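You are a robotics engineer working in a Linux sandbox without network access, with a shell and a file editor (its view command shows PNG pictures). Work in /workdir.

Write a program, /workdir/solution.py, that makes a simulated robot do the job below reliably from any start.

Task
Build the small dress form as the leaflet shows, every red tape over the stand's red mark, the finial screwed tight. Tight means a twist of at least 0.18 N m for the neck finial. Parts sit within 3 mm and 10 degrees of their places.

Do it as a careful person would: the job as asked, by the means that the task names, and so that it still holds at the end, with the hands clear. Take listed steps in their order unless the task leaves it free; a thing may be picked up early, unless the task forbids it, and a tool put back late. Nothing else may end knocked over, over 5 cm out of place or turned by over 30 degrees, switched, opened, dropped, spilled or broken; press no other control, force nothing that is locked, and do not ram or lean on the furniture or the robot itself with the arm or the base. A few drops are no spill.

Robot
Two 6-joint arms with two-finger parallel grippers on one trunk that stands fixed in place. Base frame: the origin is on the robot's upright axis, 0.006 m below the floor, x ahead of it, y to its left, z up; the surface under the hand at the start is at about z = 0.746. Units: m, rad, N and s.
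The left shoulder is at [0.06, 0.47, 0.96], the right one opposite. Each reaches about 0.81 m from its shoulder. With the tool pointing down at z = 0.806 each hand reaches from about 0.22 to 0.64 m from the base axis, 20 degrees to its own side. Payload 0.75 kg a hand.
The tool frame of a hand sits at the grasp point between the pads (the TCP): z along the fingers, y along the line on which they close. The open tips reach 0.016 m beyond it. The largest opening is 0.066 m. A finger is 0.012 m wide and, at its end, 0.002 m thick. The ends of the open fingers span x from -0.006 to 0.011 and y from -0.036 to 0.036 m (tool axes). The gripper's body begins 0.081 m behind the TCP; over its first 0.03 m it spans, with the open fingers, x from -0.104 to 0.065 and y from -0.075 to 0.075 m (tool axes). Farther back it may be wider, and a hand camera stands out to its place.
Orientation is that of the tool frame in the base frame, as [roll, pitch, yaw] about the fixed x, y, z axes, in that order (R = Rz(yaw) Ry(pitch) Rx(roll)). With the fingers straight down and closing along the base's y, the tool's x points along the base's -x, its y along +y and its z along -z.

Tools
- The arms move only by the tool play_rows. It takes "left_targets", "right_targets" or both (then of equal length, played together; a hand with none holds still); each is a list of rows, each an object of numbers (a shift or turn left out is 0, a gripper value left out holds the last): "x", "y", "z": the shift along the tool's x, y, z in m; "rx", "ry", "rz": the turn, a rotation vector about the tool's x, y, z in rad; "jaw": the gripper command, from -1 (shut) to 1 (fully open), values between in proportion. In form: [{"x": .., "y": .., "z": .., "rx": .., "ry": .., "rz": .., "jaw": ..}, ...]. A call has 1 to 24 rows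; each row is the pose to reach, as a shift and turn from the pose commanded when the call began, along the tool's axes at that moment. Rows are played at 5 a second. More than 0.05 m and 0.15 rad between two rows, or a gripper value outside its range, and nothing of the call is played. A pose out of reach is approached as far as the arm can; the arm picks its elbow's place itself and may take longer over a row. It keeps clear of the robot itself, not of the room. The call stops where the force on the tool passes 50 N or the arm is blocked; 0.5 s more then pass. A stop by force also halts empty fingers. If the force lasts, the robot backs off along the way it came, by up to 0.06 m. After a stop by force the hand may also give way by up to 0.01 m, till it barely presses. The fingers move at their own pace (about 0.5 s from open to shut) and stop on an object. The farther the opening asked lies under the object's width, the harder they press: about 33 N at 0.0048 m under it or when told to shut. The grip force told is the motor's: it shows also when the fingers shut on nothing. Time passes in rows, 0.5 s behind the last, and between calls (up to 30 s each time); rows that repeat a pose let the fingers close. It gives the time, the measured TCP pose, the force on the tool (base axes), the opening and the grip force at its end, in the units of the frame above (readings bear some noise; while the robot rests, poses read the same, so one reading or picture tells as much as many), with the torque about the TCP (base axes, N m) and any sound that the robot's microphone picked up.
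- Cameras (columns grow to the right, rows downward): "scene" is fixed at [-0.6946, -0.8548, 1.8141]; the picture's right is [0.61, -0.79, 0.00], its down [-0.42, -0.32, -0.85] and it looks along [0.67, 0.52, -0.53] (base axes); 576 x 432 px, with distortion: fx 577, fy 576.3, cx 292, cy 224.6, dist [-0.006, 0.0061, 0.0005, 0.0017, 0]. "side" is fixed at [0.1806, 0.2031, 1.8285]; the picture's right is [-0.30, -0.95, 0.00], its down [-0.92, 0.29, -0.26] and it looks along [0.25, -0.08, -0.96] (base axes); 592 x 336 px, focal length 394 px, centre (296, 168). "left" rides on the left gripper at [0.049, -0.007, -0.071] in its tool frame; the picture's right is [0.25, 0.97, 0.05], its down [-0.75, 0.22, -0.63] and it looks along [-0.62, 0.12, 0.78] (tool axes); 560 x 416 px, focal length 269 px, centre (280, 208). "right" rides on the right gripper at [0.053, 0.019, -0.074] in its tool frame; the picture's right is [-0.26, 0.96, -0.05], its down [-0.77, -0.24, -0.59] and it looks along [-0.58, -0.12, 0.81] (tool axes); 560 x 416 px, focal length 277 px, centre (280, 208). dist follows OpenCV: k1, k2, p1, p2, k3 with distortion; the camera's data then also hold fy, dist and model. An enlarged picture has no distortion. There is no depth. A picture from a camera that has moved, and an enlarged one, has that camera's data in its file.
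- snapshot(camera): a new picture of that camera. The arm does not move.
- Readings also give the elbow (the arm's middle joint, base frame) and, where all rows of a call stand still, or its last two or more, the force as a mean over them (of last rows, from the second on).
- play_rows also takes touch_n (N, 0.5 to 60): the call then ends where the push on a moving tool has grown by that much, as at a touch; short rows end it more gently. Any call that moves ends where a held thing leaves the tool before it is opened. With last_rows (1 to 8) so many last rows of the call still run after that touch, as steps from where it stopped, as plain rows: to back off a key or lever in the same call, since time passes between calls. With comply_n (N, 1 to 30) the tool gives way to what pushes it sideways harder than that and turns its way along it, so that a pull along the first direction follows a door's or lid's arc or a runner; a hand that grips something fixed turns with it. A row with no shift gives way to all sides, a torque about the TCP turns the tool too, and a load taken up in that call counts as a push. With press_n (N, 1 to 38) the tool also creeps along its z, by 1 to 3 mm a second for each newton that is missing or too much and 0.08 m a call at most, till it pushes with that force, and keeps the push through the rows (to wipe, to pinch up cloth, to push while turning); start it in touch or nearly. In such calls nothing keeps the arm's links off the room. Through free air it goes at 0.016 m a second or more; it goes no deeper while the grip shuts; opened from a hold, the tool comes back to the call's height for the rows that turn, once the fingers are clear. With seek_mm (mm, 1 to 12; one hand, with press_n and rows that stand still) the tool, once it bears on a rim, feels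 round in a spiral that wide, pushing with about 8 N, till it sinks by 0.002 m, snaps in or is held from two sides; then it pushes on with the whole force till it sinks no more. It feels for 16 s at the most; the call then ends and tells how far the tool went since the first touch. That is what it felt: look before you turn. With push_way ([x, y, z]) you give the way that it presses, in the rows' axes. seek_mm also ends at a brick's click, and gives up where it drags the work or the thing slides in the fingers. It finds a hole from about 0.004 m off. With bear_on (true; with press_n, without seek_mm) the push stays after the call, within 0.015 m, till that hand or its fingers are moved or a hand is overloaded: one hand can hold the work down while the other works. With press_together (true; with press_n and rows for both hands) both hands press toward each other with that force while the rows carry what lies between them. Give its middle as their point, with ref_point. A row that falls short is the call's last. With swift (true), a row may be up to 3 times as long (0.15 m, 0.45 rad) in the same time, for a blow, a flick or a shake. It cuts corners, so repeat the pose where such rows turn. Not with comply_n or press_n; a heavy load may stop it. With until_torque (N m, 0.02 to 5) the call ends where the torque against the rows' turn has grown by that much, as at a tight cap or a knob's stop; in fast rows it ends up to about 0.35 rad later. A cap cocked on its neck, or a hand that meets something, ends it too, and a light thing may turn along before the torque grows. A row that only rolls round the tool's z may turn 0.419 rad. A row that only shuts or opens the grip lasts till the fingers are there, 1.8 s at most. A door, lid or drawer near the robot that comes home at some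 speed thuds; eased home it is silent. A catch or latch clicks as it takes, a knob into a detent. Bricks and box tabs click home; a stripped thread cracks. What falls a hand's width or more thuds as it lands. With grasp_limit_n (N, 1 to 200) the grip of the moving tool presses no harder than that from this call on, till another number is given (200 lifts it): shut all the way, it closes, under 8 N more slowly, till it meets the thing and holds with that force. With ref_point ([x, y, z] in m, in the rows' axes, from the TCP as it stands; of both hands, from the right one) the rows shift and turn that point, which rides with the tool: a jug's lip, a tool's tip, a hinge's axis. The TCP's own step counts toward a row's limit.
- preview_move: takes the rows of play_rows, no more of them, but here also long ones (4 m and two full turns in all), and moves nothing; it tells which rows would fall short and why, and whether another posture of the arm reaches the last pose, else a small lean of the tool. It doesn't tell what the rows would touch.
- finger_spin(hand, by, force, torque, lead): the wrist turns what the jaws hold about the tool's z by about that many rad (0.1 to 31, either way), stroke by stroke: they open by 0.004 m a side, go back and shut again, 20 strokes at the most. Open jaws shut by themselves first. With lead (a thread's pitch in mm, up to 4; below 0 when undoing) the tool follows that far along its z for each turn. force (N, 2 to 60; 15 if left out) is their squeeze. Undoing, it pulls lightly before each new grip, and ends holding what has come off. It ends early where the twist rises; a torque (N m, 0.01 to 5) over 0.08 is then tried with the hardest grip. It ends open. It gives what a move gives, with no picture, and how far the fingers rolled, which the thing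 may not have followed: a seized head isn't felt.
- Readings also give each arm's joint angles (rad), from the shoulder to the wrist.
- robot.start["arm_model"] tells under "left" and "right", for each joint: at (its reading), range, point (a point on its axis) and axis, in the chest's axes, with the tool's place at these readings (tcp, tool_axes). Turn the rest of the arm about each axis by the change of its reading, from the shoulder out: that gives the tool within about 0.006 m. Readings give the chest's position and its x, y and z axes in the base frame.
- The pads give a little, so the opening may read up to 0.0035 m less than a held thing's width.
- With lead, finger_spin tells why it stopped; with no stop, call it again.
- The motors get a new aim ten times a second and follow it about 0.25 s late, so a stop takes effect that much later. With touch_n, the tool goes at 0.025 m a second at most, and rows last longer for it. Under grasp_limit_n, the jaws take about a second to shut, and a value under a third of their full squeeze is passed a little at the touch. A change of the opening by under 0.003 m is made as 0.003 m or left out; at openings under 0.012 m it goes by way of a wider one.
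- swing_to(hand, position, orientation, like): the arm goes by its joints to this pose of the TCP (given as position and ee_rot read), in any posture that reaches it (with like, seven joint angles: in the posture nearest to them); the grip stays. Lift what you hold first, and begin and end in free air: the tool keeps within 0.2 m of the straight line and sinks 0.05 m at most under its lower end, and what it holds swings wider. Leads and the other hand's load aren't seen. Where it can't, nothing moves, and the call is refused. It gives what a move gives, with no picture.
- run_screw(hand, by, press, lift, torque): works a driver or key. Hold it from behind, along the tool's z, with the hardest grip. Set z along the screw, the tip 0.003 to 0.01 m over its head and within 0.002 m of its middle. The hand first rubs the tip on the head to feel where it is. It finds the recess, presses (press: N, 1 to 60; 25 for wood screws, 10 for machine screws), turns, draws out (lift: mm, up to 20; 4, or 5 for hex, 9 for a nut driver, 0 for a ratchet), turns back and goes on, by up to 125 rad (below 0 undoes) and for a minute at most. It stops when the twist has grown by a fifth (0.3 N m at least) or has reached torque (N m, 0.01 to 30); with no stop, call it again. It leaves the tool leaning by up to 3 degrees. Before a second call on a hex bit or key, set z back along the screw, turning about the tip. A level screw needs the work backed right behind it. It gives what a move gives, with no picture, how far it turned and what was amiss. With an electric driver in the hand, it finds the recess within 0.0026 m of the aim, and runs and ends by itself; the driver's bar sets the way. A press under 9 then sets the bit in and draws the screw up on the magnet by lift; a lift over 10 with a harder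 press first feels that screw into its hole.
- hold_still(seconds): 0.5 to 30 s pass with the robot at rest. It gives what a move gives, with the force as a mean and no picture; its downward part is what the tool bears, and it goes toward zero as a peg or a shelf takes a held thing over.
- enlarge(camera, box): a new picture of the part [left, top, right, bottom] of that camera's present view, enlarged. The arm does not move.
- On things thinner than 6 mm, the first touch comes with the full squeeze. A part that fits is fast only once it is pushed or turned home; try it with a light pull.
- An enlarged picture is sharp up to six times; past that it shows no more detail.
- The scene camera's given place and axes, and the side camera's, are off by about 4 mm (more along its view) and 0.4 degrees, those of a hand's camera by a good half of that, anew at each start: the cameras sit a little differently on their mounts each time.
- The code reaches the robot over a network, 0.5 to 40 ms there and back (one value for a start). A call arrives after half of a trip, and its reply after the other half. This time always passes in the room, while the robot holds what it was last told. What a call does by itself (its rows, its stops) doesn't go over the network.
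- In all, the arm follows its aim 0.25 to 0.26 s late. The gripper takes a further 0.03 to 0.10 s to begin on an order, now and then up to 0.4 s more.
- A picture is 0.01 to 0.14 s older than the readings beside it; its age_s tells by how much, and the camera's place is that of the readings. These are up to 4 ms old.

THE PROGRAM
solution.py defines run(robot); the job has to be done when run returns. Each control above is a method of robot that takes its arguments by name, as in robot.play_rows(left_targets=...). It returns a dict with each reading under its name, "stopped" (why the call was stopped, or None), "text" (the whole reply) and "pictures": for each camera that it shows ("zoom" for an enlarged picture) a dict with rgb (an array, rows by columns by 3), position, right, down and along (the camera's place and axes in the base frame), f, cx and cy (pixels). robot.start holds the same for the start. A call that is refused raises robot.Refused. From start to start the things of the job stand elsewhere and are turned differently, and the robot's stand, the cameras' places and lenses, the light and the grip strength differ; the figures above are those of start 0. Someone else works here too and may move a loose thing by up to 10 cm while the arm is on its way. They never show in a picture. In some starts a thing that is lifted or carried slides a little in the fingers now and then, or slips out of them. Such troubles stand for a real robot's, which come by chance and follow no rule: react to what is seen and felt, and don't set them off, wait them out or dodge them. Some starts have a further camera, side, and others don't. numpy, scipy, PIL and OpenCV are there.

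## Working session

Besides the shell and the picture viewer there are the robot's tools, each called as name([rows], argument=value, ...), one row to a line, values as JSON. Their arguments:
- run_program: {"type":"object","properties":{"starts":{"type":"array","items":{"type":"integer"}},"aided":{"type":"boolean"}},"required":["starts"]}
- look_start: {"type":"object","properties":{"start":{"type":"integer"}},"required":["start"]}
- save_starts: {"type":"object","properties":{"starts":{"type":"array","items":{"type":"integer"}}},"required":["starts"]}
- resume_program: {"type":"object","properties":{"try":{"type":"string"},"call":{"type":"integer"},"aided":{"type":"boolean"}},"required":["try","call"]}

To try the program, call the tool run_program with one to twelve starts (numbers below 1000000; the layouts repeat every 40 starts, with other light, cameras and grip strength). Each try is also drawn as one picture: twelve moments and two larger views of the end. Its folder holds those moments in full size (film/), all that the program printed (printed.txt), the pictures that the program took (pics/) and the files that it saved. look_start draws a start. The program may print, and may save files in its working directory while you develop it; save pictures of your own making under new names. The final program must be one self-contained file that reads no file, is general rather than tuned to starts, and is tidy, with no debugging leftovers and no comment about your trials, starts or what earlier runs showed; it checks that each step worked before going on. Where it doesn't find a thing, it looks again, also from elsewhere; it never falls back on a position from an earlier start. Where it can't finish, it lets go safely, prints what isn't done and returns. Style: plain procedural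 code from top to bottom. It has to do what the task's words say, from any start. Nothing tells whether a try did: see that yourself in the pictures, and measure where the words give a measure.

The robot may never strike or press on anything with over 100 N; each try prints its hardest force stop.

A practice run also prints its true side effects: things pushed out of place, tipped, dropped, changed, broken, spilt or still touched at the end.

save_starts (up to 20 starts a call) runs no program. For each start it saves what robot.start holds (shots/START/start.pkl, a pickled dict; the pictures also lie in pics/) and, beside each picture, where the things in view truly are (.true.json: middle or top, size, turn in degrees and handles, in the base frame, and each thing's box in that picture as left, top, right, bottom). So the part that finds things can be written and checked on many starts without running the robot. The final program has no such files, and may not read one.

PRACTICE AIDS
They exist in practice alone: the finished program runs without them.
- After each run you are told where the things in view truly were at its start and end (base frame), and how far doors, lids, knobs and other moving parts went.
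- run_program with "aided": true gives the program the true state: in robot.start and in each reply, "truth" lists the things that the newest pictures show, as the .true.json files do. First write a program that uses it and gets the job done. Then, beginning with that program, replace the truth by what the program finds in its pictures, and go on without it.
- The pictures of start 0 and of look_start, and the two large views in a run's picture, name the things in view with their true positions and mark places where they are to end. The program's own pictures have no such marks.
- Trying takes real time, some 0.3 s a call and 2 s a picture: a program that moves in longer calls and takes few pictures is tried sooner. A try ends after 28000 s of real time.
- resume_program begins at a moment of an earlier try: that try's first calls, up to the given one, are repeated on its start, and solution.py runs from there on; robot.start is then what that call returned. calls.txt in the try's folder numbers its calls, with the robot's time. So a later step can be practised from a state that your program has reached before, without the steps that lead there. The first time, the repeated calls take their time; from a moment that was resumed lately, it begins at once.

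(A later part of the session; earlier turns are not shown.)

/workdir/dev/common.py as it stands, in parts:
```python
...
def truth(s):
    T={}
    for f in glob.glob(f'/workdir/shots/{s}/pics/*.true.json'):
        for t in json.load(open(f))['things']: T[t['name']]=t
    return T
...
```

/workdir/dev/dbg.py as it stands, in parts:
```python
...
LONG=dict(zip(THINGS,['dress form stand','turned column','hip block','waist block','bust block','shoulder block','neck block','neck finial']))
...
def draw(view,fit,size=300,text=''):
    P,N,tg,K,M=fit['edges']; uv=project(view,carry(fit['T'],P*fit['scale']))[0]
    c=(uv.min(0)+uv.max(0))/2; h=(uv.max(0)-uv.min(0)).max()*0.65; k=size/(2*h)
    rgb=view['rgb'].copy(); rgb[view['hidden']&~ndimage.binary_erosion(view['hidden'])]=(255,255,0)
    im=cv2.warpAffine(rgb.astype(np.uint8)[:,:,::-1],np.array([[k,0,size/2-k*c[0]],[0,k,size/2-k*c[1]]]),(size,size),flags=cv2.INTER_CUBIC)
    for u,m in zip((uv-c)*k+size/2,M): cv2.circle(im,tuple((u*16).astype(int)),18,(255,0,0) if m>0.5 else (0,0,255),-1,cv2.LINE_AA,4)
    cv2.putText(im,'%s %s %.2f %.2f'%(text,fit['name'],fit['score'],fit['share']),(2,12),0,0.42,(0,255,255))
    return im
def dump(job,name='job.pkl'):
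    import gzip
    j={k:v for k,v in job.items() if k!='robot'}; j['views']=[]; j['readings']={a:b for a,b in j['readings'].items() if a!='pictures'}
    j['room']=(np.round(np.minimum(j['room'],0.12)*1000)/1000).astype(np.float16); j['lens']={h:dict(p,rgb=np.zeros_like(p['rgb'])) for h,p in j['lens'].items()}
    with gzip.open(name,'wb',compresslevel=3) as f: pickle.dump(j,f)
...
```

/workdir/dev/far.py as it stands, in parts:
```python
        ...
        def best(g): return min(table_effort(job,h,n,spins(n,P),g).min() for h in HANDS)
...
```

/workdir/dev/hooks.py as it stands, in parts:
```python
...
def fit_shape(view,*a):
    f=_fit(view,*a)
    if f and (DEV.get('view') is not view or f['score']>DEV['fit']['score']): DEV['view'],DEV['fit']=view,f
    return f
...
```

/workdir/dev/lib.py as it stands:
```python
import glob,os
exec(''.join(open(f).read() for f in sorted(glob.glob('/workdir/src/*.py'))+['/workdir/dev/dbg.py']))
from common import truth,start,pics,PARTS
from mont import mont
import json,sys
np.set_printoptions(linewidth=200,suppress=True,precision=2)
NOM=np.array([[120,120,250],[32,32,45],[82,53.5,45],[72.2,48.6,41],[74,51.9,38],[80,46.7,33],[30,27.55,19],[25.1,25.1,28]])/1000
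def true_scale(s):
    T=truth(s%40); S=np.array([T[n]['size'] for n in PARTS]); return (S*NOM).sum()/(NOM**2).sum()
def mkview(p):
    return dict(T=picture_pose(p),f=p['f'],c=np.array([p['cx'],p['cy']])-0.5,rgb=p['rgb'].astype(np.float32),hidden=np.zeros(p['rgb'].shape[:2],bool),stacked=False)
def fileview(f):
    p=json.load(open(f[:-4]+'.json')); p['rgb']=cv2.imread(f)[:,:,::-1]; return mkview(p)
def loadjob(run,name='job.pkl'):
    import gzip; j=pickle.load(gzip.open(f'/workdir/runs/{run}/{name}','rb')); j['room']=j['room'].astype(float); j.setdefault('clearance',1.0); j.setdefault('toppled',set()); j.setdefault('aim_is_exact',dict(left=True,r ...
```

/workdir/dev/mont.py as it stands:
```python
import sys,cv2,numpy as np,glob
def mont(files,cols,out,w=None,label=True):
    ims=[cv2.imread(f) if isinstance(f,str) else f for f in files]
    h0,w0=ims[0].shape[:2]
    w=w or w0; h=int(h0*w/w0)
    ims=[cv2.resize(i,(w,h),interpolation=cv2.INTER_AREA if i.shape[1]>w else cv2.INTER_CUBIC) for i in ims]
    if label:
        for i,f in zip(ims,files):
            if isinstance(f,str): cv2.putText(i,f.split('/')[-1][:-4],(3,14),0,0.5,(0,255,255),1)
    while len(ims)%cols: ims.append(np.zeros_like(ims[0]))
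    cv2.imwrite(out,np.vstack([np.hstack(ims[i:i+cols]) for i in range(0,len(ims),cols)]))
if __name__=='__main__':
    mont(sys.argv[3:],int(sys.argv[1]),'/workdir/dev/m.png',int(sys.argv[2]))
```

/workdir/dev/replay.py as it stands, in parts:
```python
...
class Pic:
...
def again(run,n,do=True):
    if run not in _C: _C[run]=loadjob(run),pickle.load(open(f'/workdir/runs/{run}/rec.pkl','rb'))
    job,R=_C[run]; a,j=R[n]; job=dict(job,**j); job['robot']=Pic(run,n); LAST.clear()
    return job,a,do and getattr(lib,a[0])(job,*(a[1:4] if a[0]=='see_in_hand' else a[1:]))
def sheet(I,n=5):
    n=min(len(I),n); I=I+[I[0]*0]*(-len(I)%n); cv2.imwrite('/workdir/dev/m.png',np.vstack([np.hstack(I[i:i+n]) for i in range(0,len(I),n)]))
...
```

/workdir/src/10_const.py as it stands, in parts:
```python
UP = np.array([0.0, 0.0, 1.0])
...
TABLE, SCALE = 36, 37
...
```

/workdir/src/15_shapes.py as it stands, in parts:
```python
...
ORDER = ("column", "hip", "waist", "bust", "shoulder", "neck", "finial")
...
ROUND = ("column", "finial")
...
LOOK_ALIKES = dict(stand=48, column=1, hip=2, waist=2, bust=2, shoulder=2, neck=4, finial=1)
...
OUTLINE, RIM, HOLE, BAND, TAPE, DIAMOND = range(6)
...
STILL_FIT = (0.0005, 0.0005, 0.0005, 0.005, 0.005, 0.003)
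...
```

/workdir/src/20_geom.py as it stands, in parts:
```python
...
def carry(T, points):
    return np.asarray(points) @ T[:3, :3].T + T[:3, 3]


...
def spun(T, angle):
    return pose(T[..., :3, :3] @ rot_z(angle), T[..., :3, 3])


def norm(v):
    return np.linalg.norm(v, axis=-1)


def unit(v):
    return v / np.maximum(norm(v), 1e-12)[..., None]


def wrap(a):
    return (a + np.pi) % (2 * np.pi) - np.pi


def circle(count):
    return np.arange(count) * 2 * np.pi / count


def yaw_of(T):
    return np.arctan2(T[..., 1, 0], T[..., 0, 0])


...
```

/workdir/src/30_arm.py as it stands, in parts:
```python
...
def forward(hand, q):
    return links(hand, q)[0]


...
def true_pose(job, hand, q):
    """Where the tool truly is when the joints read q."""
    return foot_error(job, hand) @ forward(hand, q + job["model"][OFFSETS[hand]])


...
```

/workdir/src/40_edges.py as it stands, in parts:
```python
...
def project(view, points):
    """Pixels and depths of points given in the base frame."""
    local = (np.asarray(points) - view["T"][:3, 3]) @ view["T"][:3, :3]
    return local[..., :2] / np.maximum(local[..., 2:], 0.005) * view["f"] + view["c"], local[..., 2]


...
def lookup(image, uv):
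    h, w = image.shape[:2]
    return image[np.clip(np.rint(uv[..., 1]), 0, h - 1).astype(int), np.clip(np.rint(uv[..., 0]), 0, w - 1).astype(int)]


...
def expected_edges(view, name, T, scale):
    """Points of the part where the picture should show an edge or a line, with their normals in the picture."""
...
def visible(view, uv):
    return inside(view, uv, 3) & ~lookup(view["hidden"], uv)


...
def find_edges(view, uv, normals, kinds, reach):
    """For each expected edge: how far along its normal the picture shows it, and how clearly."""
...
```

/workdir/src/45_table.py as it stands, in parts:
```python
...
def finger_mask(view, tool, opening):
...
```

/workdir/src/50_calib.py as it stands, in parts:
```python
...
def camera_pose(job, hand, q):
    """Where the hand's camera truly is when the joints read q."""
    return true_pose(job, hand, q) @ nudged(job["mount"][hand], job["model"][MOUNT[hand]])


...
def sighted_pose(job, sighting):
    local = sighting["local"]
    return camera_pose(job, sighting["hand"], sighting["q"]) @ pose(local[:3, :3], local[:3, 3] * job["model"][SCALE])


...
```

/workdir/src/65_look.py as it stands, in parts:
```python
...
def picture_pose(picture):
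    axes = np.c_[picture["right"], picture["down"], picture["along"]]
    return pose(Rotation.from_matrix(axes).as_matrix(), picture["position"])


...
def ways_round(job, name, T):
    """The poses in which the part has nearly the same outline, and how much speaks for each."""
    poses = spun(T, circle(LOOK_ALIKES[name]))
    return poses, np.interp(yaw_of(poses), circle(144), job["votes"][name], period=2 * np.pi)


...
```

```bash
cd /workdir && cat src/40_edges.py src/45_table.py
```

```text
# ---------------------------------------------------------------- fitting a shape to a picture

def build_mesh(shape):
    """Rings of points round the part's axis, and the edges between its facets with both facets' normals."""
    rows = np.array([r + r[1:] * 2 if len(r) == 2 else r for r in shape["rows"]], float) / 1000
    angle = np.arange(72) * np.pi / 36
    c, s = np.cos(angle), np.sin(angle)
    rings = []
    for k, (z, a, front, back) in enumerate(rows):
        n = 200 if k in shape.get("square", ()) else shape.get("power", 2)
        r = (abs(c) ** n + abs(s) ** n) ** (-1 / n)
        rings.append(np.c_[a * r * c, np.where(s < 0, front, back) * r * s, np.full(72, z)])
    V = np.array(rings)
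    W = np.roll(V, -1, 1)
    cap = np.tile(UP, (1, 72, 1))
    N = np.concatenate([-cap, unit(np.cross(W[1:] - V[:-1], V[1:] - W[:-1])), cap])
    pairs = ((V, V[:-1]), (W, V[1:]), (N[:-1], np.roll(N[1:-1], 1, 1)), (N[1:], N[1:-1]))
    edges = [np.concatenate([a.reshape(-1, 3), b.reshape(-1, 3)]) for a, b in pairs]
    return dict(shape, rows=rows, V=V, N=N, edges=edges, height=rows[-1, 0], radius=rows[:, 1].max(),
                marks=surface_marks(shape, V, N))


def on_wall(V, N, z, column):
    """Points and normals of the side wall at heights z, in the given columns of the mesh."""
    levels = V[:, 0, 2]
    k = np.clip(np.searchsorted(levels, z) - 1, 0, len(levels) - 2)
    t = ((z - levels[k]) / (levels[k + 1] - levels[k]))[:, None]
    return V[k, column] * (1 - t) + V[k + 1, column] * t, unit(N[k + 1, column] + N[k + 1, column - 1])


def along_polygon(corners, steps):
    corners = np.array(corners, float)
    side = np.roll(corners, -1, 0) - corners
    t = np.linspace(0.2, 0.8, steps)[None, :, None]
    return (corners[:, None] + t * side[:, None]).reshape(-1, 3), np.repeat(unit(side), steps, 0)


def surface_marks(shape, V, N):
    """Lines drawn on a part, as rows of: point, direction, two normals that must face the camera, kind."""
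    marks = []
    top, columns = V[-1, 0, 2], np.arange(0, 72, 2)

    def add(points, directions, first, second, kind):
        first, second = np.broadcast_to(first, points.shape), np.broadcast_to(second, points.shape)
        marks.append(np.c_[points, unit(directions), first, second, np.full(len(points), kind)])

    for level, z, way in ((-1, top, 1), (0, 0.0, -1)):
        if "hole" in shape:
            ring, h = V[level], shape["hole"] / 1000
            add(ring[columns], way * (ring[columns + 1] - ring[columns - 1]), way * UP, N[level - way, columns], RIM)
            add(*along_polygon([(h, h, z), (-h, h, z), (-h, -h, z), (h, -h, z)][::way], 6), way * UP, way * UP, HOLE)
        if "bore" in shape:
            out = unit(V[0, ::3] * [1, 1, 0])
            add(out * shape["bore"] / 1000 + z * UP, way * np.cross(UP, out), way * UP, way * UP, HOLE)
    if "band" in shape:
        points, normals = on_wall(V, N, np.full(36, shape["band"] / 1000), columns)
        sideways = unit(np.cross(UP, normals))
        add(points + BAND_PROUD * normals, sideways, normals, unit(np.cross(sideways, V[-1, columns] - points)), BAND)
    if "hole" in shape:
        points, normals = on_wall(V, N, np.linspace(0.1, 0.92, 12) * top, np.full(12, 54))
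        add(points + TAPE_PROUD * normals, np.cross(normals, [1, 0, 0]), normals, N[-2, 54], TAPE)
    if "diamond" in shape:
        far, near, half, mid, z0, z1, z2 = np.array(shape["diamond"]) / 1000
        add(*along_polygon([(0, -far, z0), (half, -mid, z1), (0, -near, z2), (-half, -mid, z1)], 6), UP, UP, DIAMOND)
    return np.concatenate(marks) if marks else np.zeros((0, 13))


MESH = {name: build_mesh(shape) for name, shape in SHAPES.items()}


def project(view, points):
    """Pixels and depths of points given in the base frame."""
    local = (np.asarray(points) - view["T"][:3, 3]) @ view["T"][:3, :3]
    return local[..., :2] / np.maximum(local[..., 2:], 0.005) * view["f"] + view["c"], local[..., 2]


def inside(view, uv, border=0):
    h, w = view["rgb"].shape[:2]
    return (uv[..., 0] >= border) & (uv[..., 1] >= border) & (uv[..., 0] <= w - 1 - border) & (uv[..., 1] <= h - 1 - border)


def lookup(image, uv):
    h, w = image.shape[:2]
    return image[np.clip(np.rint(uv[..., 1]), 0, h - 1).astype(int), np.clip(np.rint(uv[..., 0]), 0, w - 1).astype(int)]


def fill_hull(mask, uv):
    if len(uv) > 2:
        cv2.fillConvexPoly(mask, cv2.convexHull((np.clip(uv, -2e4, 2e4) * 8).astype(np.int32)), 1, shift=3)


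def silhouette(view, name, T, scale):
    uv, depth = project(view, carry(T, MESH[name]["V"] * scale))
    mask = np.zeros(view["rgb"].shape[:2], np.uint8)
    for k in range(len(uv) - 1):
        fill_hull(mask, uv[k:k + 2][depth[k:k + 2] > 0.005])
    return mask


def behind_fingers(view, points):
    """Which points the fingers hide, for a view in which a part may stand in front of them."""
    if "fingers" not in view:
        return np.zeros(len(points), bool)
    tool, jaws = view["fingers"]
    x, y, z = 1000 * carry(inverse(tool), np.linspace(points, view["T"][:3, 3], 20)).T
    levels, *sides = np.array(FINGER_SECTIONS[::-1]).T
    low, high, inner, outer = (np.interp(z, levels, side) for side in sides)
    out = abs(y) - 500 * jaws
    return ((z < levels[-1]) & (x > low) & (x < high) & (out > inner + 0.5) & (out < outer + 2)).any(1)


def expected_edges(view, name, T, scale):
    """Points of the part where the picture should show an edge or a line, with their normals in the picture."""
    mesh = MESH[name]
    eye = carry(inverse(T), view["T"][:3, 3]) / scale
    A, B, first, second = mesh["edges"]
    d1, d2 = ((eye - A) * first).sum(1), ((eye - A) * second).sum(1)
    k = np.flatnonzero(d1 * d2 < 0)
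    length = np.r_[0, np.cumsum(norm(unit(A[k] - eye) - unit(B[k] - eye)))]
    where = np.interp(np.linspace(0.002, 0.998, mesh.get("samples", 110)) * length[-1], length, np.arange(len(length)))
    k = k[where.astype(int)]
    points = A[k] + (where % 1)[:, None] * (B[k] - A[k])
    normals = first[k] * abs(d2[k, None]) + second[k] * abs(d1[k, None])
    marks = mesh["marks"]
    ray = unit(eye - marks[:, :3])
    facing = np.minimum((ray * marks[:, 6:9]).sum(1), (ray * marks[:, 9:12]).sum(1)) > 0.22
    kinds = np.r_[np.full(len(points), OUTLINE), marks[facing, 12]].astype(int)
    points = np.r_[points, marks[facing, :3]]
    normals = np.r_[normals, np.cross(marks[facing, 3:6], ray[facing])]
    normals = unit((normals @ T[:3, :3].T @ view["T"][:3, :3])[:, :2])
    uv, depth = project(view, carry(T, points * scale))
    outer = (kinds != OUTLINE) | (lookup(silhouette(view, name, T, scale), uv + 2 * normals) == 0) | ~inside(view, uv, 3)
    seam = view["stacked"] & (points[:, 2] < 0.001)
    kept = outer & ~seam & (depth > 0.015) & ~behind_fingers(view, carry(T, points * scale))
    return [a[kept] for a in (points, uv, normals, kinds)]


def visible(view, uv):
    return inside(view, uv, 3) & ~lookup(view["hidden"], uv)


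def share_shown(view, name, edges):
    """How much of a part, or of the stand's foot, the picture can show."""
    counted = edges[0][:, 2] < (0.02 if name == "stand" else 1)
    return visible(view, edges[1][counted]).sum() / max(counted.sum(), 1)


def find_edges(view, uv, normals, kinds, reach):
    """For each expected edge: how far along its normal the picture shows it, and how clearly."""
    pitch = max(0.5, reach / 14)
    t = np.arange(-20, 21) * pitch
    profile = 0
    for side in (-1.2, 0, 1.2):
        at = (uv + side * normals[:, ::-1] * [1, -1])[:, None] + t[None, :, None] * normals[:, None]
        profile = profile + cv2.remap(view["rgb"], at.astype(np.float32), None, cv2.INTER_LINEAR, borderMode=cv2.BORDER_REPLICATE) / 3
    blur = max(1.0, 0.9 / pitch)
    level = ndimage.gaussian_filter1d(profile, 3 * blur, axis=1) + 25
    slope = ndimage.gaussian_filter1d(profile, blur, axis=1, order=1) * 3 * blur
    rise = slope / level
    brighter, redder, bluer = rise.mean(2), rise[..., 0] - rise[..., 1], rise[..., 2] - rise[..., 1]
    wide = max(blur, view["px_per_mm"] * 0.6 / pitch)
    dip = (ndimage.gaussian_filter1d(profile, wide, axis=1, order=2) / level).mean(2) * 2 * wide ** 2
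    wide = max(blur, view["px_per_mm"] * 1.5 / pitch)
    red = (profile[..., 0] - profile[..., 1]) / (profile[..., 0] + profile[..., 1] + 30)
    streak = -ndimage.gaussian_filter1d(red, wide, axis=1, order=2, mode="nearest") * 2 * wide ** 2 * (wide < 7)
    outline = np.sqrt((0.3 * brighter) ** 2 + np.minimum(redder, 0.3 * redder) ** 2 * 4 + (0.5 * bluer) ** 2)
    strength = np.choose(kinds[:, None], [outline, bluer - redder, 0.5 * brighter, dip, streak, -0.5 * redder])
    peak = (strength >= np.roll(strength, 1, 1)) & (strength >= np.roll(strength, -1, 1)) & (abs(t) <= reach)
    merit = np.sqrt(np.clip(strength, 0, 0.5)) * np.exp(-0.7 * (t / reach) ** 2) * peak
    rows, best = np.arange(len(uv)), np.clip(merit.argmax(1), 3, len(t) - 4)
    clear = np.where(merit[rows, best] > 0, strength[rows, best], 0)
    sharp = np.where(np.isin(kinds, (BAND, TAPE))[:, None], strength, norm(slope))
    best = best + np.stack([sharp[rows, best + d] for d in (-1, 0, 1)]).argmax(0) - 1
    a, b, c = (sharp[rows, best + d] for d in (-1, 0, 1))
    offset = t[best] + pitch * np.clip(0.5 * (a - c) / np.minimum(a - 2 * b + c, -1e-9), -1, 1)
    return offset, np.clip((clear - 0.04) / 0.08, 0, 1)


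def edge_jacobian(view, T, points, normals):
    """Pixels that each edge moves along its normal for a twist of the part."""
    R = view["T"][:3, :3]
    local = (points - view["T"][:3, 3]) @ R
    pull = np.c_[normals, -(normals * local[:, :2]).sum(1) / local[:, 2]] * (view["f"] / local[:, 2:]) @ R.T
    return np.c_[pull, np.cross(points - T[:3, 3], pull)]


def fit_shape(view, name, start, scale, spread, reach_mm):
    """Moves the part from `start` till its edges lie on the picture's. spread: how far it may go, as a twist."""
    T = start
    middle = carry(T, UP * min(MESH[name]["height"] / 2, 0.025))
    view["px_per_mm"] = view["f"] / max(project(view, middle)[1], 0.03) / 1000
    fine = max(0.5, 0.12 * view["px_per_mm"])
    reach = max(reach_mm * view["px_per_mm"], 5 * fine)
    prior = np.diag(1 / np.array(spread, float) ** 2)
    reaches = [reach * 0.6 ** k for k in range(12) if reach * 0.6 ** k > 5 * fine]
    for reach in reaches[:1] + reaches + [5 * fine] * 2:
        edges = expected_edges(view, name, T, scale)
        shown = visible(view, edges[1])
        if shown.sum() < 15:
            return None
        points, uv, normals, kinds = (a[shown] for a in edges)
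        offset, clear = find_edges(view, uv, normals, kinds, reach)
        target, sigma = (uv * normals).sum(1) + offset, max(reach / 4, fine)
        for softness in (3, 1.5, 1):
            placed = carry(T, points * scale)
            miss = target - (project(view, placed)[0] * normals).sum(1)
            J = edge_jacobian(view, T, placed, normals)
            weight = clear / (1 + (miss / (sigma * softness)) ** 2) ** 2 / (2 * sigma) ** 2
            info = J.T @ (J * weight[:, None])
            T = nudged(T, np.linalg.solve(info + prior, J.T @ (weight * miss) - prior @ twist_between(start, T)))
    match = clear * np.exp(-0.5 * (miss / (1.8 * fine)) ** 2)
    return dict(name=name, T=T, info=info, score=match[kinds != TAPE].mean(), share=share_shown(view, name, edges), scale=scale,
                edges=(points, normals, target, kinds, match))


def edge_responses(view, shrink, border):
    """For eight directions: how clearly the shrunk picture shows an edge across that direction."""
    small = cv2.resize(view["rgb"], None, fx=1 / shrink, fy=1 / shrink, interpolation=cv2.INTER_AREA)
    light = np.log(cv2.GaussianBlur(small, (0, 0), 0.6) + 25) @ np.float32([[0.12, 1, 0], [0.12, -1, -0.5], [0.12, 0, 0.5]])
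    slope = cv2.Sobel(light, cv2.CV_32F, 1, 0) + 1j * cv2.Sobel(light, cv2.CV_32F, 0, 1)
    doubled = (slope ** 2).sum(2)
    clear = np.clip((np.sqrt(abs(doubled)) - 0.06) / 0.2, 0, 1)
    hidden = cv2.resize(view["hidden"].astype(np.uint8), small.shape[1::-1]) > 0
    maps = []
    for k in range(8):
        match = (clear * np.cos(np.angle(doubled) / 2 - k * np.pi / 8) ** 8).astype(np.float32)
        match = 0.3 * match + 0.7 * cv2.dilate(match, cv2.getStructuringElement(cv2.MORPH_CROSS, (3, 3)))
        maps.append(np.pad(np.where(hidden, 0.35, match), border, constant_values=0.35))
    return np.array(maps, np.float32)


def search_shapes(view, guesses, scale, radius, zooms=(1.0,)):
    """Slides each guess (name, pose) over the picture by up to `radius`. Gives (score, name, pose), the best first."""
    eye, distance = view["T"][:3, 3], project(view, guesses[0][1][:3, 3])[1]
    cell = max(0.0009, min(MESH[name]["radius"] for name, _ in guesses) / 30)
    shrink = max(1.0, cell * view["f"] / distance)
    reach = int(radius * view["f"] / distance / shrink) + 1
    maps = edge_responses(view, shrink, 2 * reach + 1)
    windows = np.lib.stride_tricks.sliding_window_view(maps, (2 * reach + 1,) * 2, axis=(1, 2))
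    results = []
    for name, T in guesses:
        _, uv, normals, kinds = expected_edges(view, name, T, scale)
        uv, normals = uv[kinds != TAPE], normals[kinds != TAPE]
        way = np.rint(np.arctan2(normals[:, 1], normals[:, 0]) * 8 / np.pi).astype(int) % 8
        middle = carry(T, UP * min(MESH[name]["height"] / 2, 0.02))
        centre, depth = project(view, middle)
        best = (0, name, T)
        for zoom in zooms if len(uv) > 15 else ():
            at = np.rint((centre + (uv - centre) * zoom + 0.5) / shrink - 0.5).astype(int) + reach + 1
            at = np.clip(at, 0, np.array(windows.shape[2:0:-1]) - 1)
            _, score, _, where = cv2.minMaxLoc(windows[way, at[:, 1], at[:, 0]].mean(0))
            if score > best[0]:
                ray = np.r_[(centre + (np.array(where) - reach) * shrink - view["c"]) / view["f"], 1]
                best = (score, name, shifted(T, eye + view["T"][:3, :3] @ ray * depth / zoom - middle))
        results.append(best)
    return sorted(results, key=lambda r: -r[0])

# ---------------------------------------------------------------- telling things from the table

def finger_mask(view, tool, opening):
    mask = np.zeros(view["rgb"].shape[:2], np.uint8)
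    for side in (-1, 1):
        uv, depth = project(view, carry(tool, (FINGER + [0, opening / 2, 0]) * [1, side, 1]))
        for k in range(len(FINGER) - 1):
            fill_hull(mask, uv[k:k + 2].reshape(-1, 2))
    return cv2.distanceTransform(1 - mask, cv2.DIST_L2, 3) < 0.03 * view["f"]


def on_level(view, uv, z):
    """Where the rays through these pixels meet the height z; far off for rays that don't."""
    ray = np.concatenate([(uv - view["c"]) / view["f"], np.ones(uv.shape[:-1] + (1,))], -1) @ view["T"][:3, :3].T
    return view["T"][:3, 3] + ray * (z - view["T"][2, 3]) / np.minimum(ray[..., 2:], -1e-3)


def pixel_grid(view):
    return np.indices(view["rgb"].shape[:2])[::-1].transpose(1, 2, 0)


def tint(view):
    """Redness and blueness against green, which shadows leave nearly as they are."""
    light = np.log(cv2.GaussianBlur(view["rgb"], (0, 0), 1.0) + 8)
    return light[..., ::2] - light[..., 1:2]


def common_tints(tints):
    count = np.histogram2d(*tints.T, 120, [(-1.2, 1.2)] * 2)[0]
    count = ndimage.gaussian_filter(count, 1.2)
    peaks = np.argwhere((count == ndimage.maximum_filter(count, 5)) & (count >= 0.15 * count.max()))
    return sorted(((peaks + 0.5) * 0.02 - 1.2).tolist(), key=lambda t: t[0] + 0.3 * t[1])


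def table_tint(views, table_z):
    """The greenest of the colours that are common in the work space."""
    tints = []
    for view in views:
        at = on_level(view, pixel_grid(view), table_z)
        near = (norm((at[..., :2] - [0.4, 0]) / [0.2, 0.38]) < 1) & ~view["hidden"] & (view["rgb"][..., 1] > 70)
        tints.append(tint(view)[near])
    return np.array(common_tints(np.concatenate(tints))[0])


def like_tint(view, colour):
    """Mask of the pixels that show a bare top of about this tint."""
    tints, green = tint(view), cv2.GaussianBlur(view["rgb"][..., 1], (0, 0), 1.0)
    usable, seen = ~view["hidden"] & (view["rgb"][..., 0] < 245), colour
    for width in (0.09, 0.06):
        near = (norm(tints - seen) < width) & usable & (green > 55)
        seen = np.median(tints[near], 0) if near.sum() > 1500 else np.full(2, np.inf)
        if norm(seen - colour) > 0.055 or np.median(green[near]) < 80:
            return np.zeros(green.shape, bool)
    shade = green / np.median(green[near])
    mask = (norm((tints - seen) / [0.07, 0.1]) < 1) & (shade > 0.35) & (shade < 1.6) & usable
    labels, _ = ndimage.label(ndimage.binary_opening(mask))
    return (labels > 0) & (np.bincount(labels.ravel())[labels] > 400)


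def blobs(view, colour, table_z):
    """Patches of a part's size that stand out from the bare table, or that are redder than what is round them."""
    spokes = rot_z(circle(24))[:, :2, 0]
    found = []
    for ground in (like_tint(view, colour), cv2.GaussianBlur(tint(view)[..., 0], (0, 0), 1.5) < colour[0] + 0.19):
        depth = cv2.distanceTransform(np.pad(~ground & ~view["hidden"], 1).astype(np.uint8), cv2.DIST_L2, 5)[1:-1, 1:-1]
        smooth = cv2.GaussianBlur(depth, (0, 0), 3)
        peaks = np.argwhere((smooth == ndimage.maximum_filter(smooth, 7)) & (depth > 4))[:, ::-1]
        for uv in peaks[np.argsort(-lookup(depth, peaks))]:
            place = on_level(view, uv, table_z + 0.016)
            pixel, size = project(view, place)[1] / view["f"], lookup(depth, uv)
            ring = uv + spokes * (1.45 * size + 3)
            free = lookup(ground, ring)
            if 0.008 < size * pixel < 0.08 and pixel < 0.0022 and free.mean() > 0.4 and all(norm(uv - b["uv"]) > 1.3 * b["size"] for b in found):
                shade = np.median(lookup(view["rgb"], uv + spokes * size * 0.55)[:, 1]) / np.median(lookup(view["rgb"], ring[free])[:, 1] + 1)
                found.append(dict(uv=uv, size=size, place=place, radius=size * pixel, shade=shade))
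    return found
```

```bash
cd /workdir/dev && cat > /tmp/n68.py <<'E'
import sys; sys.path.insert(0,'/workdir/dev')
from replay import *
run='044_start68'
job=loadjob(run,'job440.pkl')
print(np.degrees(yaw_of(job['places']['neck'])), ways_round(job,'neck',job['places']['neck'])[1], job['places']['neck'][:3,3]*1000)
for s in job['sightings']:
    if s['name']=='neck': print(s['spot'],s['score'],np.degrees(yaw_of(sighted_pose(job,s))),sighted_pose(job,s)[:3,3]*1000)
j,a,(view,fit)=again(run,443)
name='neck'
for T in spun(fit["T"], circle(LOOK_ALIKES[name])):
    _, uv, normals, kinds = expected_edges(view, name, T, fit["scale"])
    mark = np.isin(kinds, (TAPE, DIAMOND)) & visible(view, uv)
    print(np.degrees(yaw_of(T)),mark.sum(), mark.sum() and find_edges(view, uv[mark], normals[mark], kinds[mark], max(3, 4 * view["px_per_mm"])))
print(view['px_per_mm'],fit['T'][:3,3]*1000)
I=[cv2.resize(Pic(run,c).p['rgb'][:,:,::-1],(448,333)) for c in (443,448,488,531)]
sheet(I,2)
E
python3 /tmp/n68.py
```

```text
Traceback (most recent call last):
  File "/tmp/n68.py", line 4, in <module>
    job=loadjob(run,'job440.pkl')
  File "/workdir/dev/lib.py", line 15, in loadjob
    import gzip; j=pickle.load(gzip.open(f'/workdir/runs/{run}/{name}','rb')); j['room']=j['room'].astype(float); j.setdefault('clearance',1.0); j.setdefault('toppled',set()); j.setdefault('aim_is_exact',dict(left=True,right=True)); return j
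                               ~~~~~~~~~^^^^^^^^^^^^^^^^^^^^^^^^^^^^^^^^^^^^
FileNotFoundError: [Errno 2] No such file or directory: '/workdir/runs/044_start68/job440.pkl'
```

View /workdir/dev/m.png

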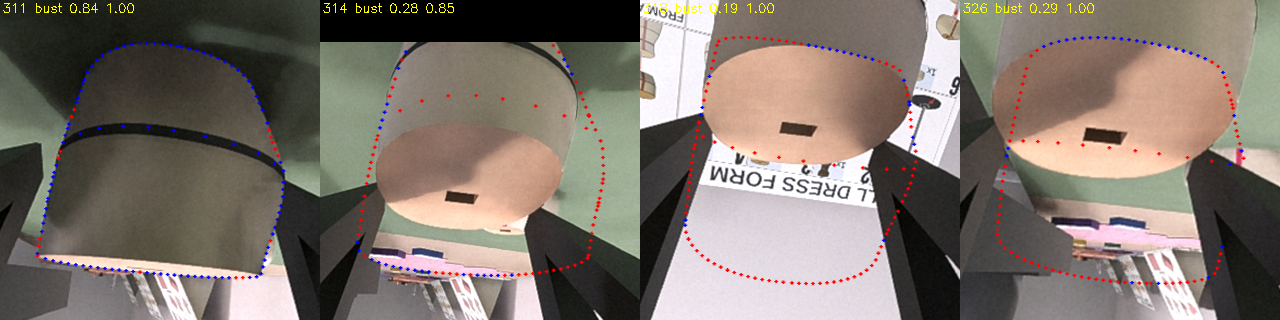

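```bash
cd /workdir/dev && ls ../runs/044_start68/*.pkl | tr '\n' ' '; f=$(ls ../runs/044_start68/ | grep -E 'job4[34]' | head -1); sed -i "s/job440.pkl/$f/" /tmp/n68.py; python3 /tmp/n68.py
```

```text
../runs/044_start68/fits.pkl ../runs/044_start68/job.pkl ../runs/044_start68/job0.pkl ../runs/044_start68/job185.pkl ../runs/044_start68/job196.pkl ../runs/044_start68/job219.pkl ../runs/044_start68/job234.pkl ../runs/044_start68/job243.pkl ../runs/044_start68/job245.pkl ../runs/044_start68/job268.pkl ../runs/044_start68/job292.pkl ../runs/044_start68/job309.pkl ../runs/044_start68/job335.pkl ../runs/044_start68/job349.pkl ../runs/044_start68/job358.pkl ../runs/044_start68/job378.pkl ../runs/044_start68/job398.pkl ../runs/044_start68/job416.pkl ../runs/044_start68/job435.pkl ../runs/044_start68/job451.pkl ../runs/044_start68/job488.pkl ../runs/044_start68/job501.pkl ../runs/044_start68/job510.pkl ../runs/044_start68/job527.pkl ../runs/044_start68/rec.pkl -143.76453300791468 [ 0.6 -1.2 -0.4  0. ] [404.87 264.68 730.55]
('neck', 1) 0.7672889694337678 -142.85846228675035 [404.01 261.72 732.42]
('neck', 1) 0.6491887888903325 -144.21715218092623 [405.22 262.6  729.28]
('neck', 1) 0.7795958987186177 -143.77348810825953 [405.42 264.79 728.46]
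-53.37752788766136 0 0
36.62077095519165 0 0
126.62247211233863 0 0
-143.37922904480837 0 0
6.018698658555577 [405.64 261.01 731.94]
```

View /workdir/dev/m.png

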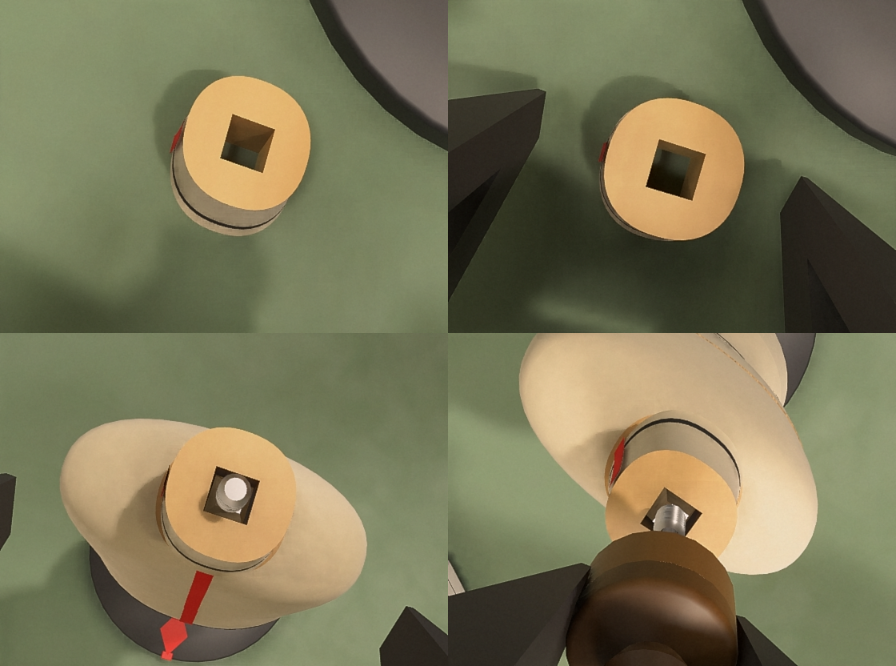

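```bash
cd /workdir && cat src/50_calib.py; cat dev/sv.py; cat runs/044_start68/pics/015_zoom.json; sed -n 1,60p dev/dbg.py; cat dev/common.py | head -40
```

```text
# ---------------------------------------------------------------- calibrating the arms on what they see

def camera_pose(job, hand, q):
    """Where the hand's camera truly is when the joints read q."""
    return true_pose(job, hand, q) @ nudged(job["mount"][hand], job["model"][MOUNT[hand]])


def sighting_from(view, fit):
    """A fit as a pose in the camera's frame, for a part of scale 1, with the matrix that weighs its errors."""
    local = inverse(view["T"]) @ fit["T"]
    turn = np.kron(np.eye(2), view["T"][:3, :3])
    doubt = np.linalg.inv(turn.T @ fit["info"] @ turn + np.diag([1e2] * 3 + [1.0] * 3))
    doubt[:3, :3] += np.eye(3) * (0.0001 + 0.0004 * norm(local[:3, 3])) ** 2 + np.outer(local[:3, 3], local[:3, 3]) * 0.006 ** 2
    doubt[3:, 3:] += np.eye(3) * 0.01 ** 2 + np.outer(local[:3, 2], local[:3, 2])
    return dict(hand=view["hand"], q=view["q"], name=fit["name"], local=pose(local[:3, :3], local[:3, 3] / fit["scale"]),
                weigh=np.linalg.inv(np.linalg.cholesky(doubt)), score=fit["score"], misfit=0.0)


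def sighted_pose(job, sighting):
    local = sighting["local"]
    return camera_pose(job, sighting["hand"], sighting["q"]) @ pose(local[:3, :3], local[:3, 3] * job["model"][SCALE])


def calibrate(job):
    """Adjusts the model till all sightings of a part that stayed put agree on one upright place on the table."""
    sightings = job["sightings"]
    spots = sorted({s["spot"] for s in sightings})
    places = np.array([np.median([sighted_pose(job, s)[:2, 3] for s in sightings if s["spot"] == spot], 0) for spot in spots])
    size = len(PRIOR) + places.size
    for lenience in (3, 3) if job["calibrated"] else (200, 100, 50, 25, 12, 6, 4, 3, 3):
        info = np.diag(np.r_[1 / PRIOR_SPREAD ** 2, np.ones(places.size)])
        pull = np.r_[(PRIOR - job["model"]) / PRIOR_SPREAD ** 2, np.zeros(places.size)]
        for s in sightings:
            hand, k = s["hand"], spots.index(s["spot"])
            q = s["q"] + job["model"][OFFSETS[hand]]
            camera, T, tool = camera_pose(job, hand, s["q"]), sighted_pose(job, s), forward(hand, q)[:3, :3]
            lever = T[:3, 3] - camera[:3, 3]
            J = np.zeros((6, size))
            J[:, OFFSETS[hand]] = jacobian(hand, q, T[:3, 3])
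            J[:, MOUNT[hand]] = np.block([[tool, -cross_matrix(lever) @ tool], [0 * tool, tool]])
            J[:, FOOT[hand]] = np.block([[np.eye(3), -cross_matrix(T[:3, 3] - SHOULDER[hand])], [0 * tool, np.eye(3)]])
            J[:3, SCALE] = lever / job["model"][SCALE]
            J[[0, 1, 2], [len(PRIOR) + 2 * k, len(PRIOR) + 2 * k + 1, TABLE]] = -1
            weigh = s["weigh"] @ np.kron(np.eye(2), camera[:3, :3].T)
            miss = weigh @ np.r_[T[:3, 3] - np.r_[places[k], job["model"][TABLE]], np.cross(UP, T[:3, 2])]
            s["misfit"], J = norm(miss), weigh @ J
            trust = 1 / (1 + (s["misfit"] / lenience) ** 2) ** 1.5
            info += trust * J.T @ J
            pull -= trust * J.T @ miss
        step = np.linalg.solve(info, pull)
        job["model"] = job["model"] + step[:len(PRIOR)]
        places = places + step[len(PRIOR):].reshape(places.shape)
from lib import *
def views(r):
    """survey views of a run, rebuilt"""
    j=loadjob(r,'job0.pkl'); V=[]
    n0=min([int(l.split('call ')[1].split()[0]) for l in open(f'../runs/{r}/log.txt') if l.startswith(' > ') and l.split()[1] not in('clear_hands','survey')]+[999])
    L=[l for l in open(f'../runs/{r}/calls.txt') if 'snapshot' in l and int(l.split()[0])<=n0]
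    F=[f for f in sorted(glob.glob(f'../runs/{r}/pics/*_left.png')+glob.glob(f'../runs/{r}/pics/*_right.png')) if not os.path.basename(f).startswith('000')][:len(L)]
    for f in F:
        p=json.load(open(f[:-4]+'.json')); p['rgb']=cv2.imread(f)[:,:,::-1]; h='left' if 'left' in os.path.basename(f) else 'right'
        j['readings'][h+'_opening']=0.066
        V.append(view_of(j,h,p,backward(h,picture_pose(p)@inverse(j['mount'][h]))))
    return j,V
if __name__=='__main__':
    j,V=views(sys.argv[1]); I=[]
    for v in V[:12]:
        m=like_tint(v,j['tint'][v['hand']]); im=v['rgb'][:,:,::-1].astype(np.uint8).copy(); e=m^ndimage.binary_erosion(m,iterations=2); im[e]=(0,0,255); I.append(cv2.resize(im,(336,250)))
        print(v['hand'],m.sum(),*((np.median(tint(v)[m],0),np.percentile(v['rgb'][...,1][m],[5,25,50,75,95])) if m.any() else ()))
    cv2.imwrite('m.png',np.vstack([np.hstack(I[i:i+4]) for i in (0,4,8)]))
{"position": [0.1717, 0.3912, 1.1747], "right": [-0.3402, 0.9402, 0.0212], "down": [0.7775, 0.2685, 0.5687], "along": [0.5289, 0.2099, -0.8223], "f": 1326.0, "cx": 363.8, "cy": 67.0, "age_s": 0.035}
# ================= DEV ONLY =================
import time,pickle,traceback,functools
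LONG=dict(zip(THINGS,['dress form stand','turned column','hip block','waist block','bust block','shoulder block','neck block','neck finial']))
DEV=dict(T={},depth=0,n=0,job=None,t0=time.process_time(),keep=[])
def log(*a):
    with open('log.txt','a') as f, np.printoptions(precision=2,suppress=True,linewidth=250): print(' '*DEV['depth'],*[round(float(x),4) if isinstance(x,(float,np.floating)) else x for x in a],file=f)
class Spy:
    def __init__(s,r): s.r=r; s.start=r.start; s.Refused=r.Refused; DEV['T'].update({t['name']:t for t in r.start.get('truth',[])})
    def __getattr__(s,k):
        def call(**kw):
            DEV['n']+=1; r=getattr(s.r,k)(**kw); DEV['fresh']={t['name'] for t in r.get('truth') or []}
            DEV['T'].update({t['name']:t for t in r.get('truth') or []})
            odd={a:v for a,v in r.items() if not a.startswith(('left_','right_','chest')) and 'allow' not in a and a not in('time_s','text','pictures','truth','stops so far') and not a.startswith('hardest') and v is not None}
            if odd and k not in('snapshot','enlarge'): log('ODD',DEV['n'],k,odd)
            return r
        return call
def tru(job,n):
    r=job['robot']
    if 'truth' not in r.start: return None
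    for c in('side','scene','left','right'):
        if c=='side' and not job.get('side'): continue
        r.snapshot(camera=c)
        if LONG[n] in DEV['fresh']: break
    return DEV['T'][LONG[n]]
def show(job,n,msg=''):
    t=tru(job,n)
    if t: log('TRUE',msg,n,t['centre'],'yaw',t['yaw'],'tilt',t['tilt'],t['foot_top_z'])
    return t
def err(job,n,T,fresh=True):
    t=tru(job,n) if fresh else DEV['T'].get(LONG[n])
    if not t: return ''
    c=carry(T,UP*MESH[n]['height']*job['model'][SCALE]/2+[0,(MESH[n]['rows'][:,3].max()-MESH[n]['rows'][:,2].max())/2,0])
    return np.r_[(c-t['centre'])*1000,np.degrees(wrap(yaw_of(T)-np.radians(t['yaw'])))*(n not in ROUND),t['tilt']].round(1)
def draw(view,fit,size=300,text=''):
    P,N,tg,K,M=fit['edges']; uv=project(view,carry(fit['T'],P*fit['scale']))[0]
    c=(uv.min(0)+uv.max(0))/2; h=(uv.max(0)-uv.min(0)).max()*0.65; k=size/(2*h)
    rgb=view['rgb'].copy(); rgb[view['hidden']&~ndimage.binary_erosion(view['hidden'])]=(255,255,0)
    im=cv2.warpAffine(rgb.astype(np.uint8)[:,:,::-1],np.array([[k,0,size/2-k*c[0]],[0,k,size/2-k*c[1]]]),(size,size),flags=cv2.INTER_CUBIC)
    for u,m in zip((uv-c)*k+size/2,M): cv2.circle(im,tuple((u*16).astype(int)),18,(255,0,0) if m>0.5 else (0,0,255),-1,cv2.LINE_AA,4)
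    cv2.putText(im,'%s %s %.2f %.2f'%(text,fit['name'],fit['score'],fit['share']),(2,12),0,0.42,(0,255,255))
    return im
def dump(job,name='job.pkl'):
    import gzip
    j={k:v for k,v in job.items() if k!='robot'}; j['views']=[]; j['readings']={a:b for a,b in j['readings'].items() if a!='pictures'}
    j['room']=(np.round(np.minimum(j['room'],0.12)*1000)/1000).astype(np.float16); j['lens']={h:dict(p,rgb=np.zeros_like(p['rgb'])) for h,p in j['lens'].items()}
    with gzip.open(name,'wb',compresslevel=3) as f: pickle.dump(j,f)
def traced(f):
    @functools.wraps(f)
    def g(job,*a,**k):
        log('>',f.__name__,*[x for x in a if isinstance(x,str)],'call',DEV['n'],'t %.0f'%job['readings']['time_s'],'cpu %.0f'%(time.process_time()-DEV['t0'])); DEV['depth']+=1
        try: r=f(job,*a,**k)
        finally: DEV['depth']-=1
        if r is False: log('< FALSE',f.__name__)
        return r
    return g
def trace(*names):
    for n in names: globals()[n]=traced(globals()[n])
def begin(robot):
    job=new_job(Spy(robot)); job['side']='side' in robot.start['pictures']; DEV['job']=job
import json,glob,pickle,numpy as np
def truth(s):
    T={}
    for f in glob.glob(f'/workdir/shots/{s}/pics/*.true.json'):
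        for t in json.load(open(f))['things']: T[t['name']]=t
    return T
def start(s): return pickle.load(open(f'/workdir/shots/{s}/start.pkl','rb'))
PARTS=['dress form stand','turned column','hip block','waist block','bust block','shoulder block','neck block','neck finial']
def pics(run):
    out=[]
    for e in pickle.load(open(f'/workdir/runs/{run}/log.pkl','rb')):
        if e['kind'] in('snap','zoom'):
            p=list(e['r']['pictures'].values())[0]; p.update(what=e.get('what'),cam=e['cam'],at=e['at']); out.append(p)
    return out
```

```bash
cd /workdir/dev && cat > mkvotes.py <<'E'
from lib import *
D=[]
for r in sorted(os.path.basename(d) for d in glob.glob('../runs/04[0-4]_start*')):
    if not os.path.exists(f'../runs/{r}/job0.pkl'): continue
    j=loadjob(r,'job0.pkl'); s0=int(r.split('start')[1]); TR=truth(s0%40)
    P=[]
    for f in sorted(glob.glob(f'../runs/{r}/pics/*_zoom.json'),key=lambda f:int(os.path.basename(f).split('_')[0]))[:260]:
        p=json.load(open(f)); P.append((f,p,picture_pose(p)))
    for s in j['sightings']:
        n=s['name']
        if n in ROUND: continue
        cam=forward(s['hand'],s['q'])@j['mount'][s['hand']]; T=sighted_pose(j,s); best=None
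        for f,p,C in P:
            if norm(C[:3,3]-cam[:3,3])<0.002 and norm(C[:3,2]-cam[:3,2])<0.01:
                l=carry(s['local'],UP*0.016); uv=l[:2]/l[2]*p['f']+[p['cx'],p['cy']]; d=norm(uv-[300,230])/p['f']
                if best is None or d<best[0]: best=(d,f,p)
        t=TR[LONG[n]]
        if best is None or best[0]>0.12 or norm(T[:2,3]-t['centre'][:2])>0.03: continue
        D.append(dict(run=r,file=best[1][:-5]+'.png',name=n,cam=camera_pose(j,s['hand'],s['q']),tool=true_pose(j,s['hand'],s['q']),T=T,scale=j['model'][SCALE],yaw=np.radians(t['yaw'])))
print(len(D),len({d['run'] for d in D})); pickle.dump(D,open('votes.pkl','wb'))
E
python3 mkvotes.py; cat > evvotes.py <<'E'
from lib import *
D=pickle.load(open('votes.pkl','rb')); R=[]
def getview(d):
    v=fileview(d['file']); v['T']=d['cam']; v['hidden']=finger_mask(v,d['tool'],0.066); v['px_per_mm']=v['f']/project(v,d['T'][:3,3])[1]/1000; return v
if __name__=='__main__':
  for i,d in enumerate(D):
    name=d['name']
    if name=='stand': continue
    view=getview(d)
    for T in spun(d['T'],circle(LOOK_ALIKES[name])):
        _, uv, normals, kinds = expected_edges(view, name, T, d["scale"])
        mark = np.isin(kinds, (TAPE, DIAMOND)) & visible(view, uv)
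        if mark.sum()>=5:
            vote=find_edges(view, uv[mark], normals[mark], kinds[mark], max(3, 4 * view["px_per_mm"]))[1].mean()-0.4
            at=uv[mark][:,None]+normals[mark][:,None]*np.linspace(-3,3,13)[:,None]*view['px_per_mm']
            c=lookup(view['rgb'],at); red=np.median(((c[...,0]-c[...,1])/(c[...,0]+c[...,1]+30)).max(1))
            R.append((i,name,abs(wrap(yaw_of(T)-d['yaw']))<0.5,vote,red,-T[:3,1]@unit(view['T'][:3,3]-T[:3,3]),project(view,T[:3,3])[1],yaw_of(T)))
  pickle.dump(R,open('/tmp/R.pkl','wb'))
  for n in ORDER[1:6]:
    for t in (True,False):
        a=np.array([r[3:5] for r in R if r[1]==n and r[2]==t]); print(n,t,len(a),np.histogram(a[:,0],[-1,-0.25,0,0.3,1])[0],np.percentile(a[:,1],[0,1,5,50,95,99,100]))
E
python3 evvotes.py
```

```text
971 42
hip True 58 [ 0  0  0 58] [0.4  0.41 0.43 0.49 0.54 0.56 0.56]
hip False 46 [46  0  0  0] [-0.03 -0.03 -0.01  0.02  0.09  0.09  0.09]
waist True 25 [ 2  0  0 23] [0.   0.   0.08 0.47 0.57 0.59 0.6 ]
waist False 16 [16  0  0  0] [-0.01 -0.   -0.    0.03  0.06  0.07  0.07]
bust True 81 [ 0  0  0 81] [0.31 0.32 0.43 0.52 0.61 0.64 0.65]
bust False 65 [65  0  0  0] [-0.07 -0.07 -0.05  0.01  0.07  0.08  0.08]
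shoulder True 80 [ 0  0  0 80] [0.39 0.39 0.39 0.51 0.58 0.59 0.59]
shoulder False 95 [95  0  0  0] [-0.02 -0.01 -0.01  0.03  0.08  0.09  0.09]
neck True 40 [ 0  0  0 40] [0.38 0.39 0.41 0.46 0.56 0.56 0.56]
neck False 105 [105   0   0   0] [-0.02 -0.02 -0.01  0.02  0.08  0.09  0.09]
```

```bash
cd /workdir/dev && cat > /tmp/w.py <<'E'
import sys; sys.path.insert(0,'/workdir/dev')
from evvotes import *
R=pickle.load(open('/tmp/R.pkl','rb')); I=[]
for r in R:
    if r[2] and r[3]<0.3:
        d=D[r[0]]; v=getview(d); f=fit_shape(v,d['name'],d['T'],d['scale'],STILL_FIT,0.7); print(d['run'],r,np.degrees(d['yaw'])); I.append(draw(v,f,400,d['run']))
cv2.imwrite('m.png',np.hstack(I))
E
python3 /tmp/w.py
```

```text
042_start46 (239, 'waist', np.True_, np.float64(-0.4), np.float32(0.0038314175), np.float64(0.610783987483155), array(0.55), np.float64(-0.2803038618079324)) -17.0
043_start52 (570, 'waist', np.True_, np.float64(-0.4), np.float32(0.0028913568), np.float64(0.7390706738722013), array(0.75), np.float64(0.21375954369482442)) 12.000000000000002
```

View /workdir/dev/m.png

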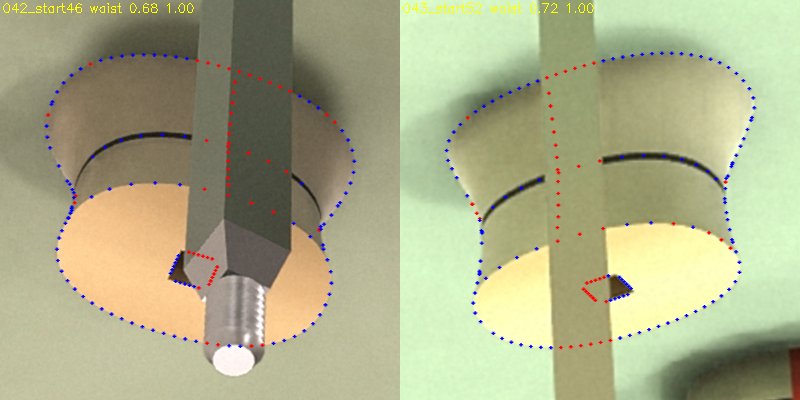

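```bash
cd /workdir/dev && python3 sv.py 044_start63 >/dev/null; cp m.png /tmp/a.png; python3 sv.py 044_start66 >/dev/null; cp m.png /tmp/b.png; python3 - <<'E'
import cv2,numpy as np,glob
I=[cv2.resize(cv2.imread(f),(672,450)) for f in ['/workdir/runs/044_start63/pics/000_scene.png']+(glob.glob('/workdir/runs/044_start63/pics/000_side.png')+glob.glob('/workdir/shots/23/pics/*side.png')+['/workdir/runs/044_start63/pics/000_right.png'])[:1]]
cv2.imwrite('/tmp/a.png',np.vstack([np.hstack(I),cv2.imread('/tmp/a.png')[250:]]))
E
```

```text
Traceback (most recent call last):
  File "/workdir/dev/sv.py", line 14, in <module>
    j,V=views(sys.argv[1]); I=[]
        ~~~~~^^^^^^^^^^^^^
  File "/workdir/dev/sv.py", line 4, in views
    j=loadjob(r,'job0.pkl'); V=[]
  File "/workdir/dev/lib.py", line 15, in loadjob
    import gzip; j=pickle.load(gzip.open(f'/workdir/runs/{run}/{name}','rb')); j['room']=j['room'].astype(float); j.setdefault('clearance',1.0); j.setdefault('toppled',set()); j.setdefault('aim_is_exact',dict(left=True,right=True)); return j
                               ~~~~~~~~~^^^^^^^^^^^^^^^^^^^^^^^^^^^^^^^^^^^^
FileNotFoundError: [Errno 2] No such file or directory: '/workdir/runs/044_start63/job0.pkl'
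Traceback (most recent call last):
  File "/workdir/dev/sv.py", line 14, in <module>
    j,V=views(sys.argv[1]); I=[]
        ~~~~~^^^^^^^^^^^^^
  File "/workdir/dev/sv.py", line 4, in views
    j=loadjob(r,'job0.pkl'); V=[]
  File "/workdir/dev/lib.py", line 15, in loadjob
    import gzip; j=pickle.load(gzip.open(f'/workdir/runs/{run}/{name}','rb')); j['room']=j['room'].astype(float); j.setdefault('clearance',1.0); j.setdefault('toppled',set()); j.setdefault('aim_is_exact',dict(left=True,right=True)); return j
                               ~~~~~~~~~^^^^^^^^^^^^^^^^^^^^^^^^^^^^^^^^^^^^
FileNotFoundError: [Errno 2] No such file or directory: '/workdir/runs/044_start66/job0.pkl'
Traceback (most recent call last):
  File "<stdin>", line 3, in <module>
ValueError: all the input array dimensions except for the concatenation axis must match exactly, but along dimension 1, the array at index 0 has size 1344 and the array at index 1 has size 800
```

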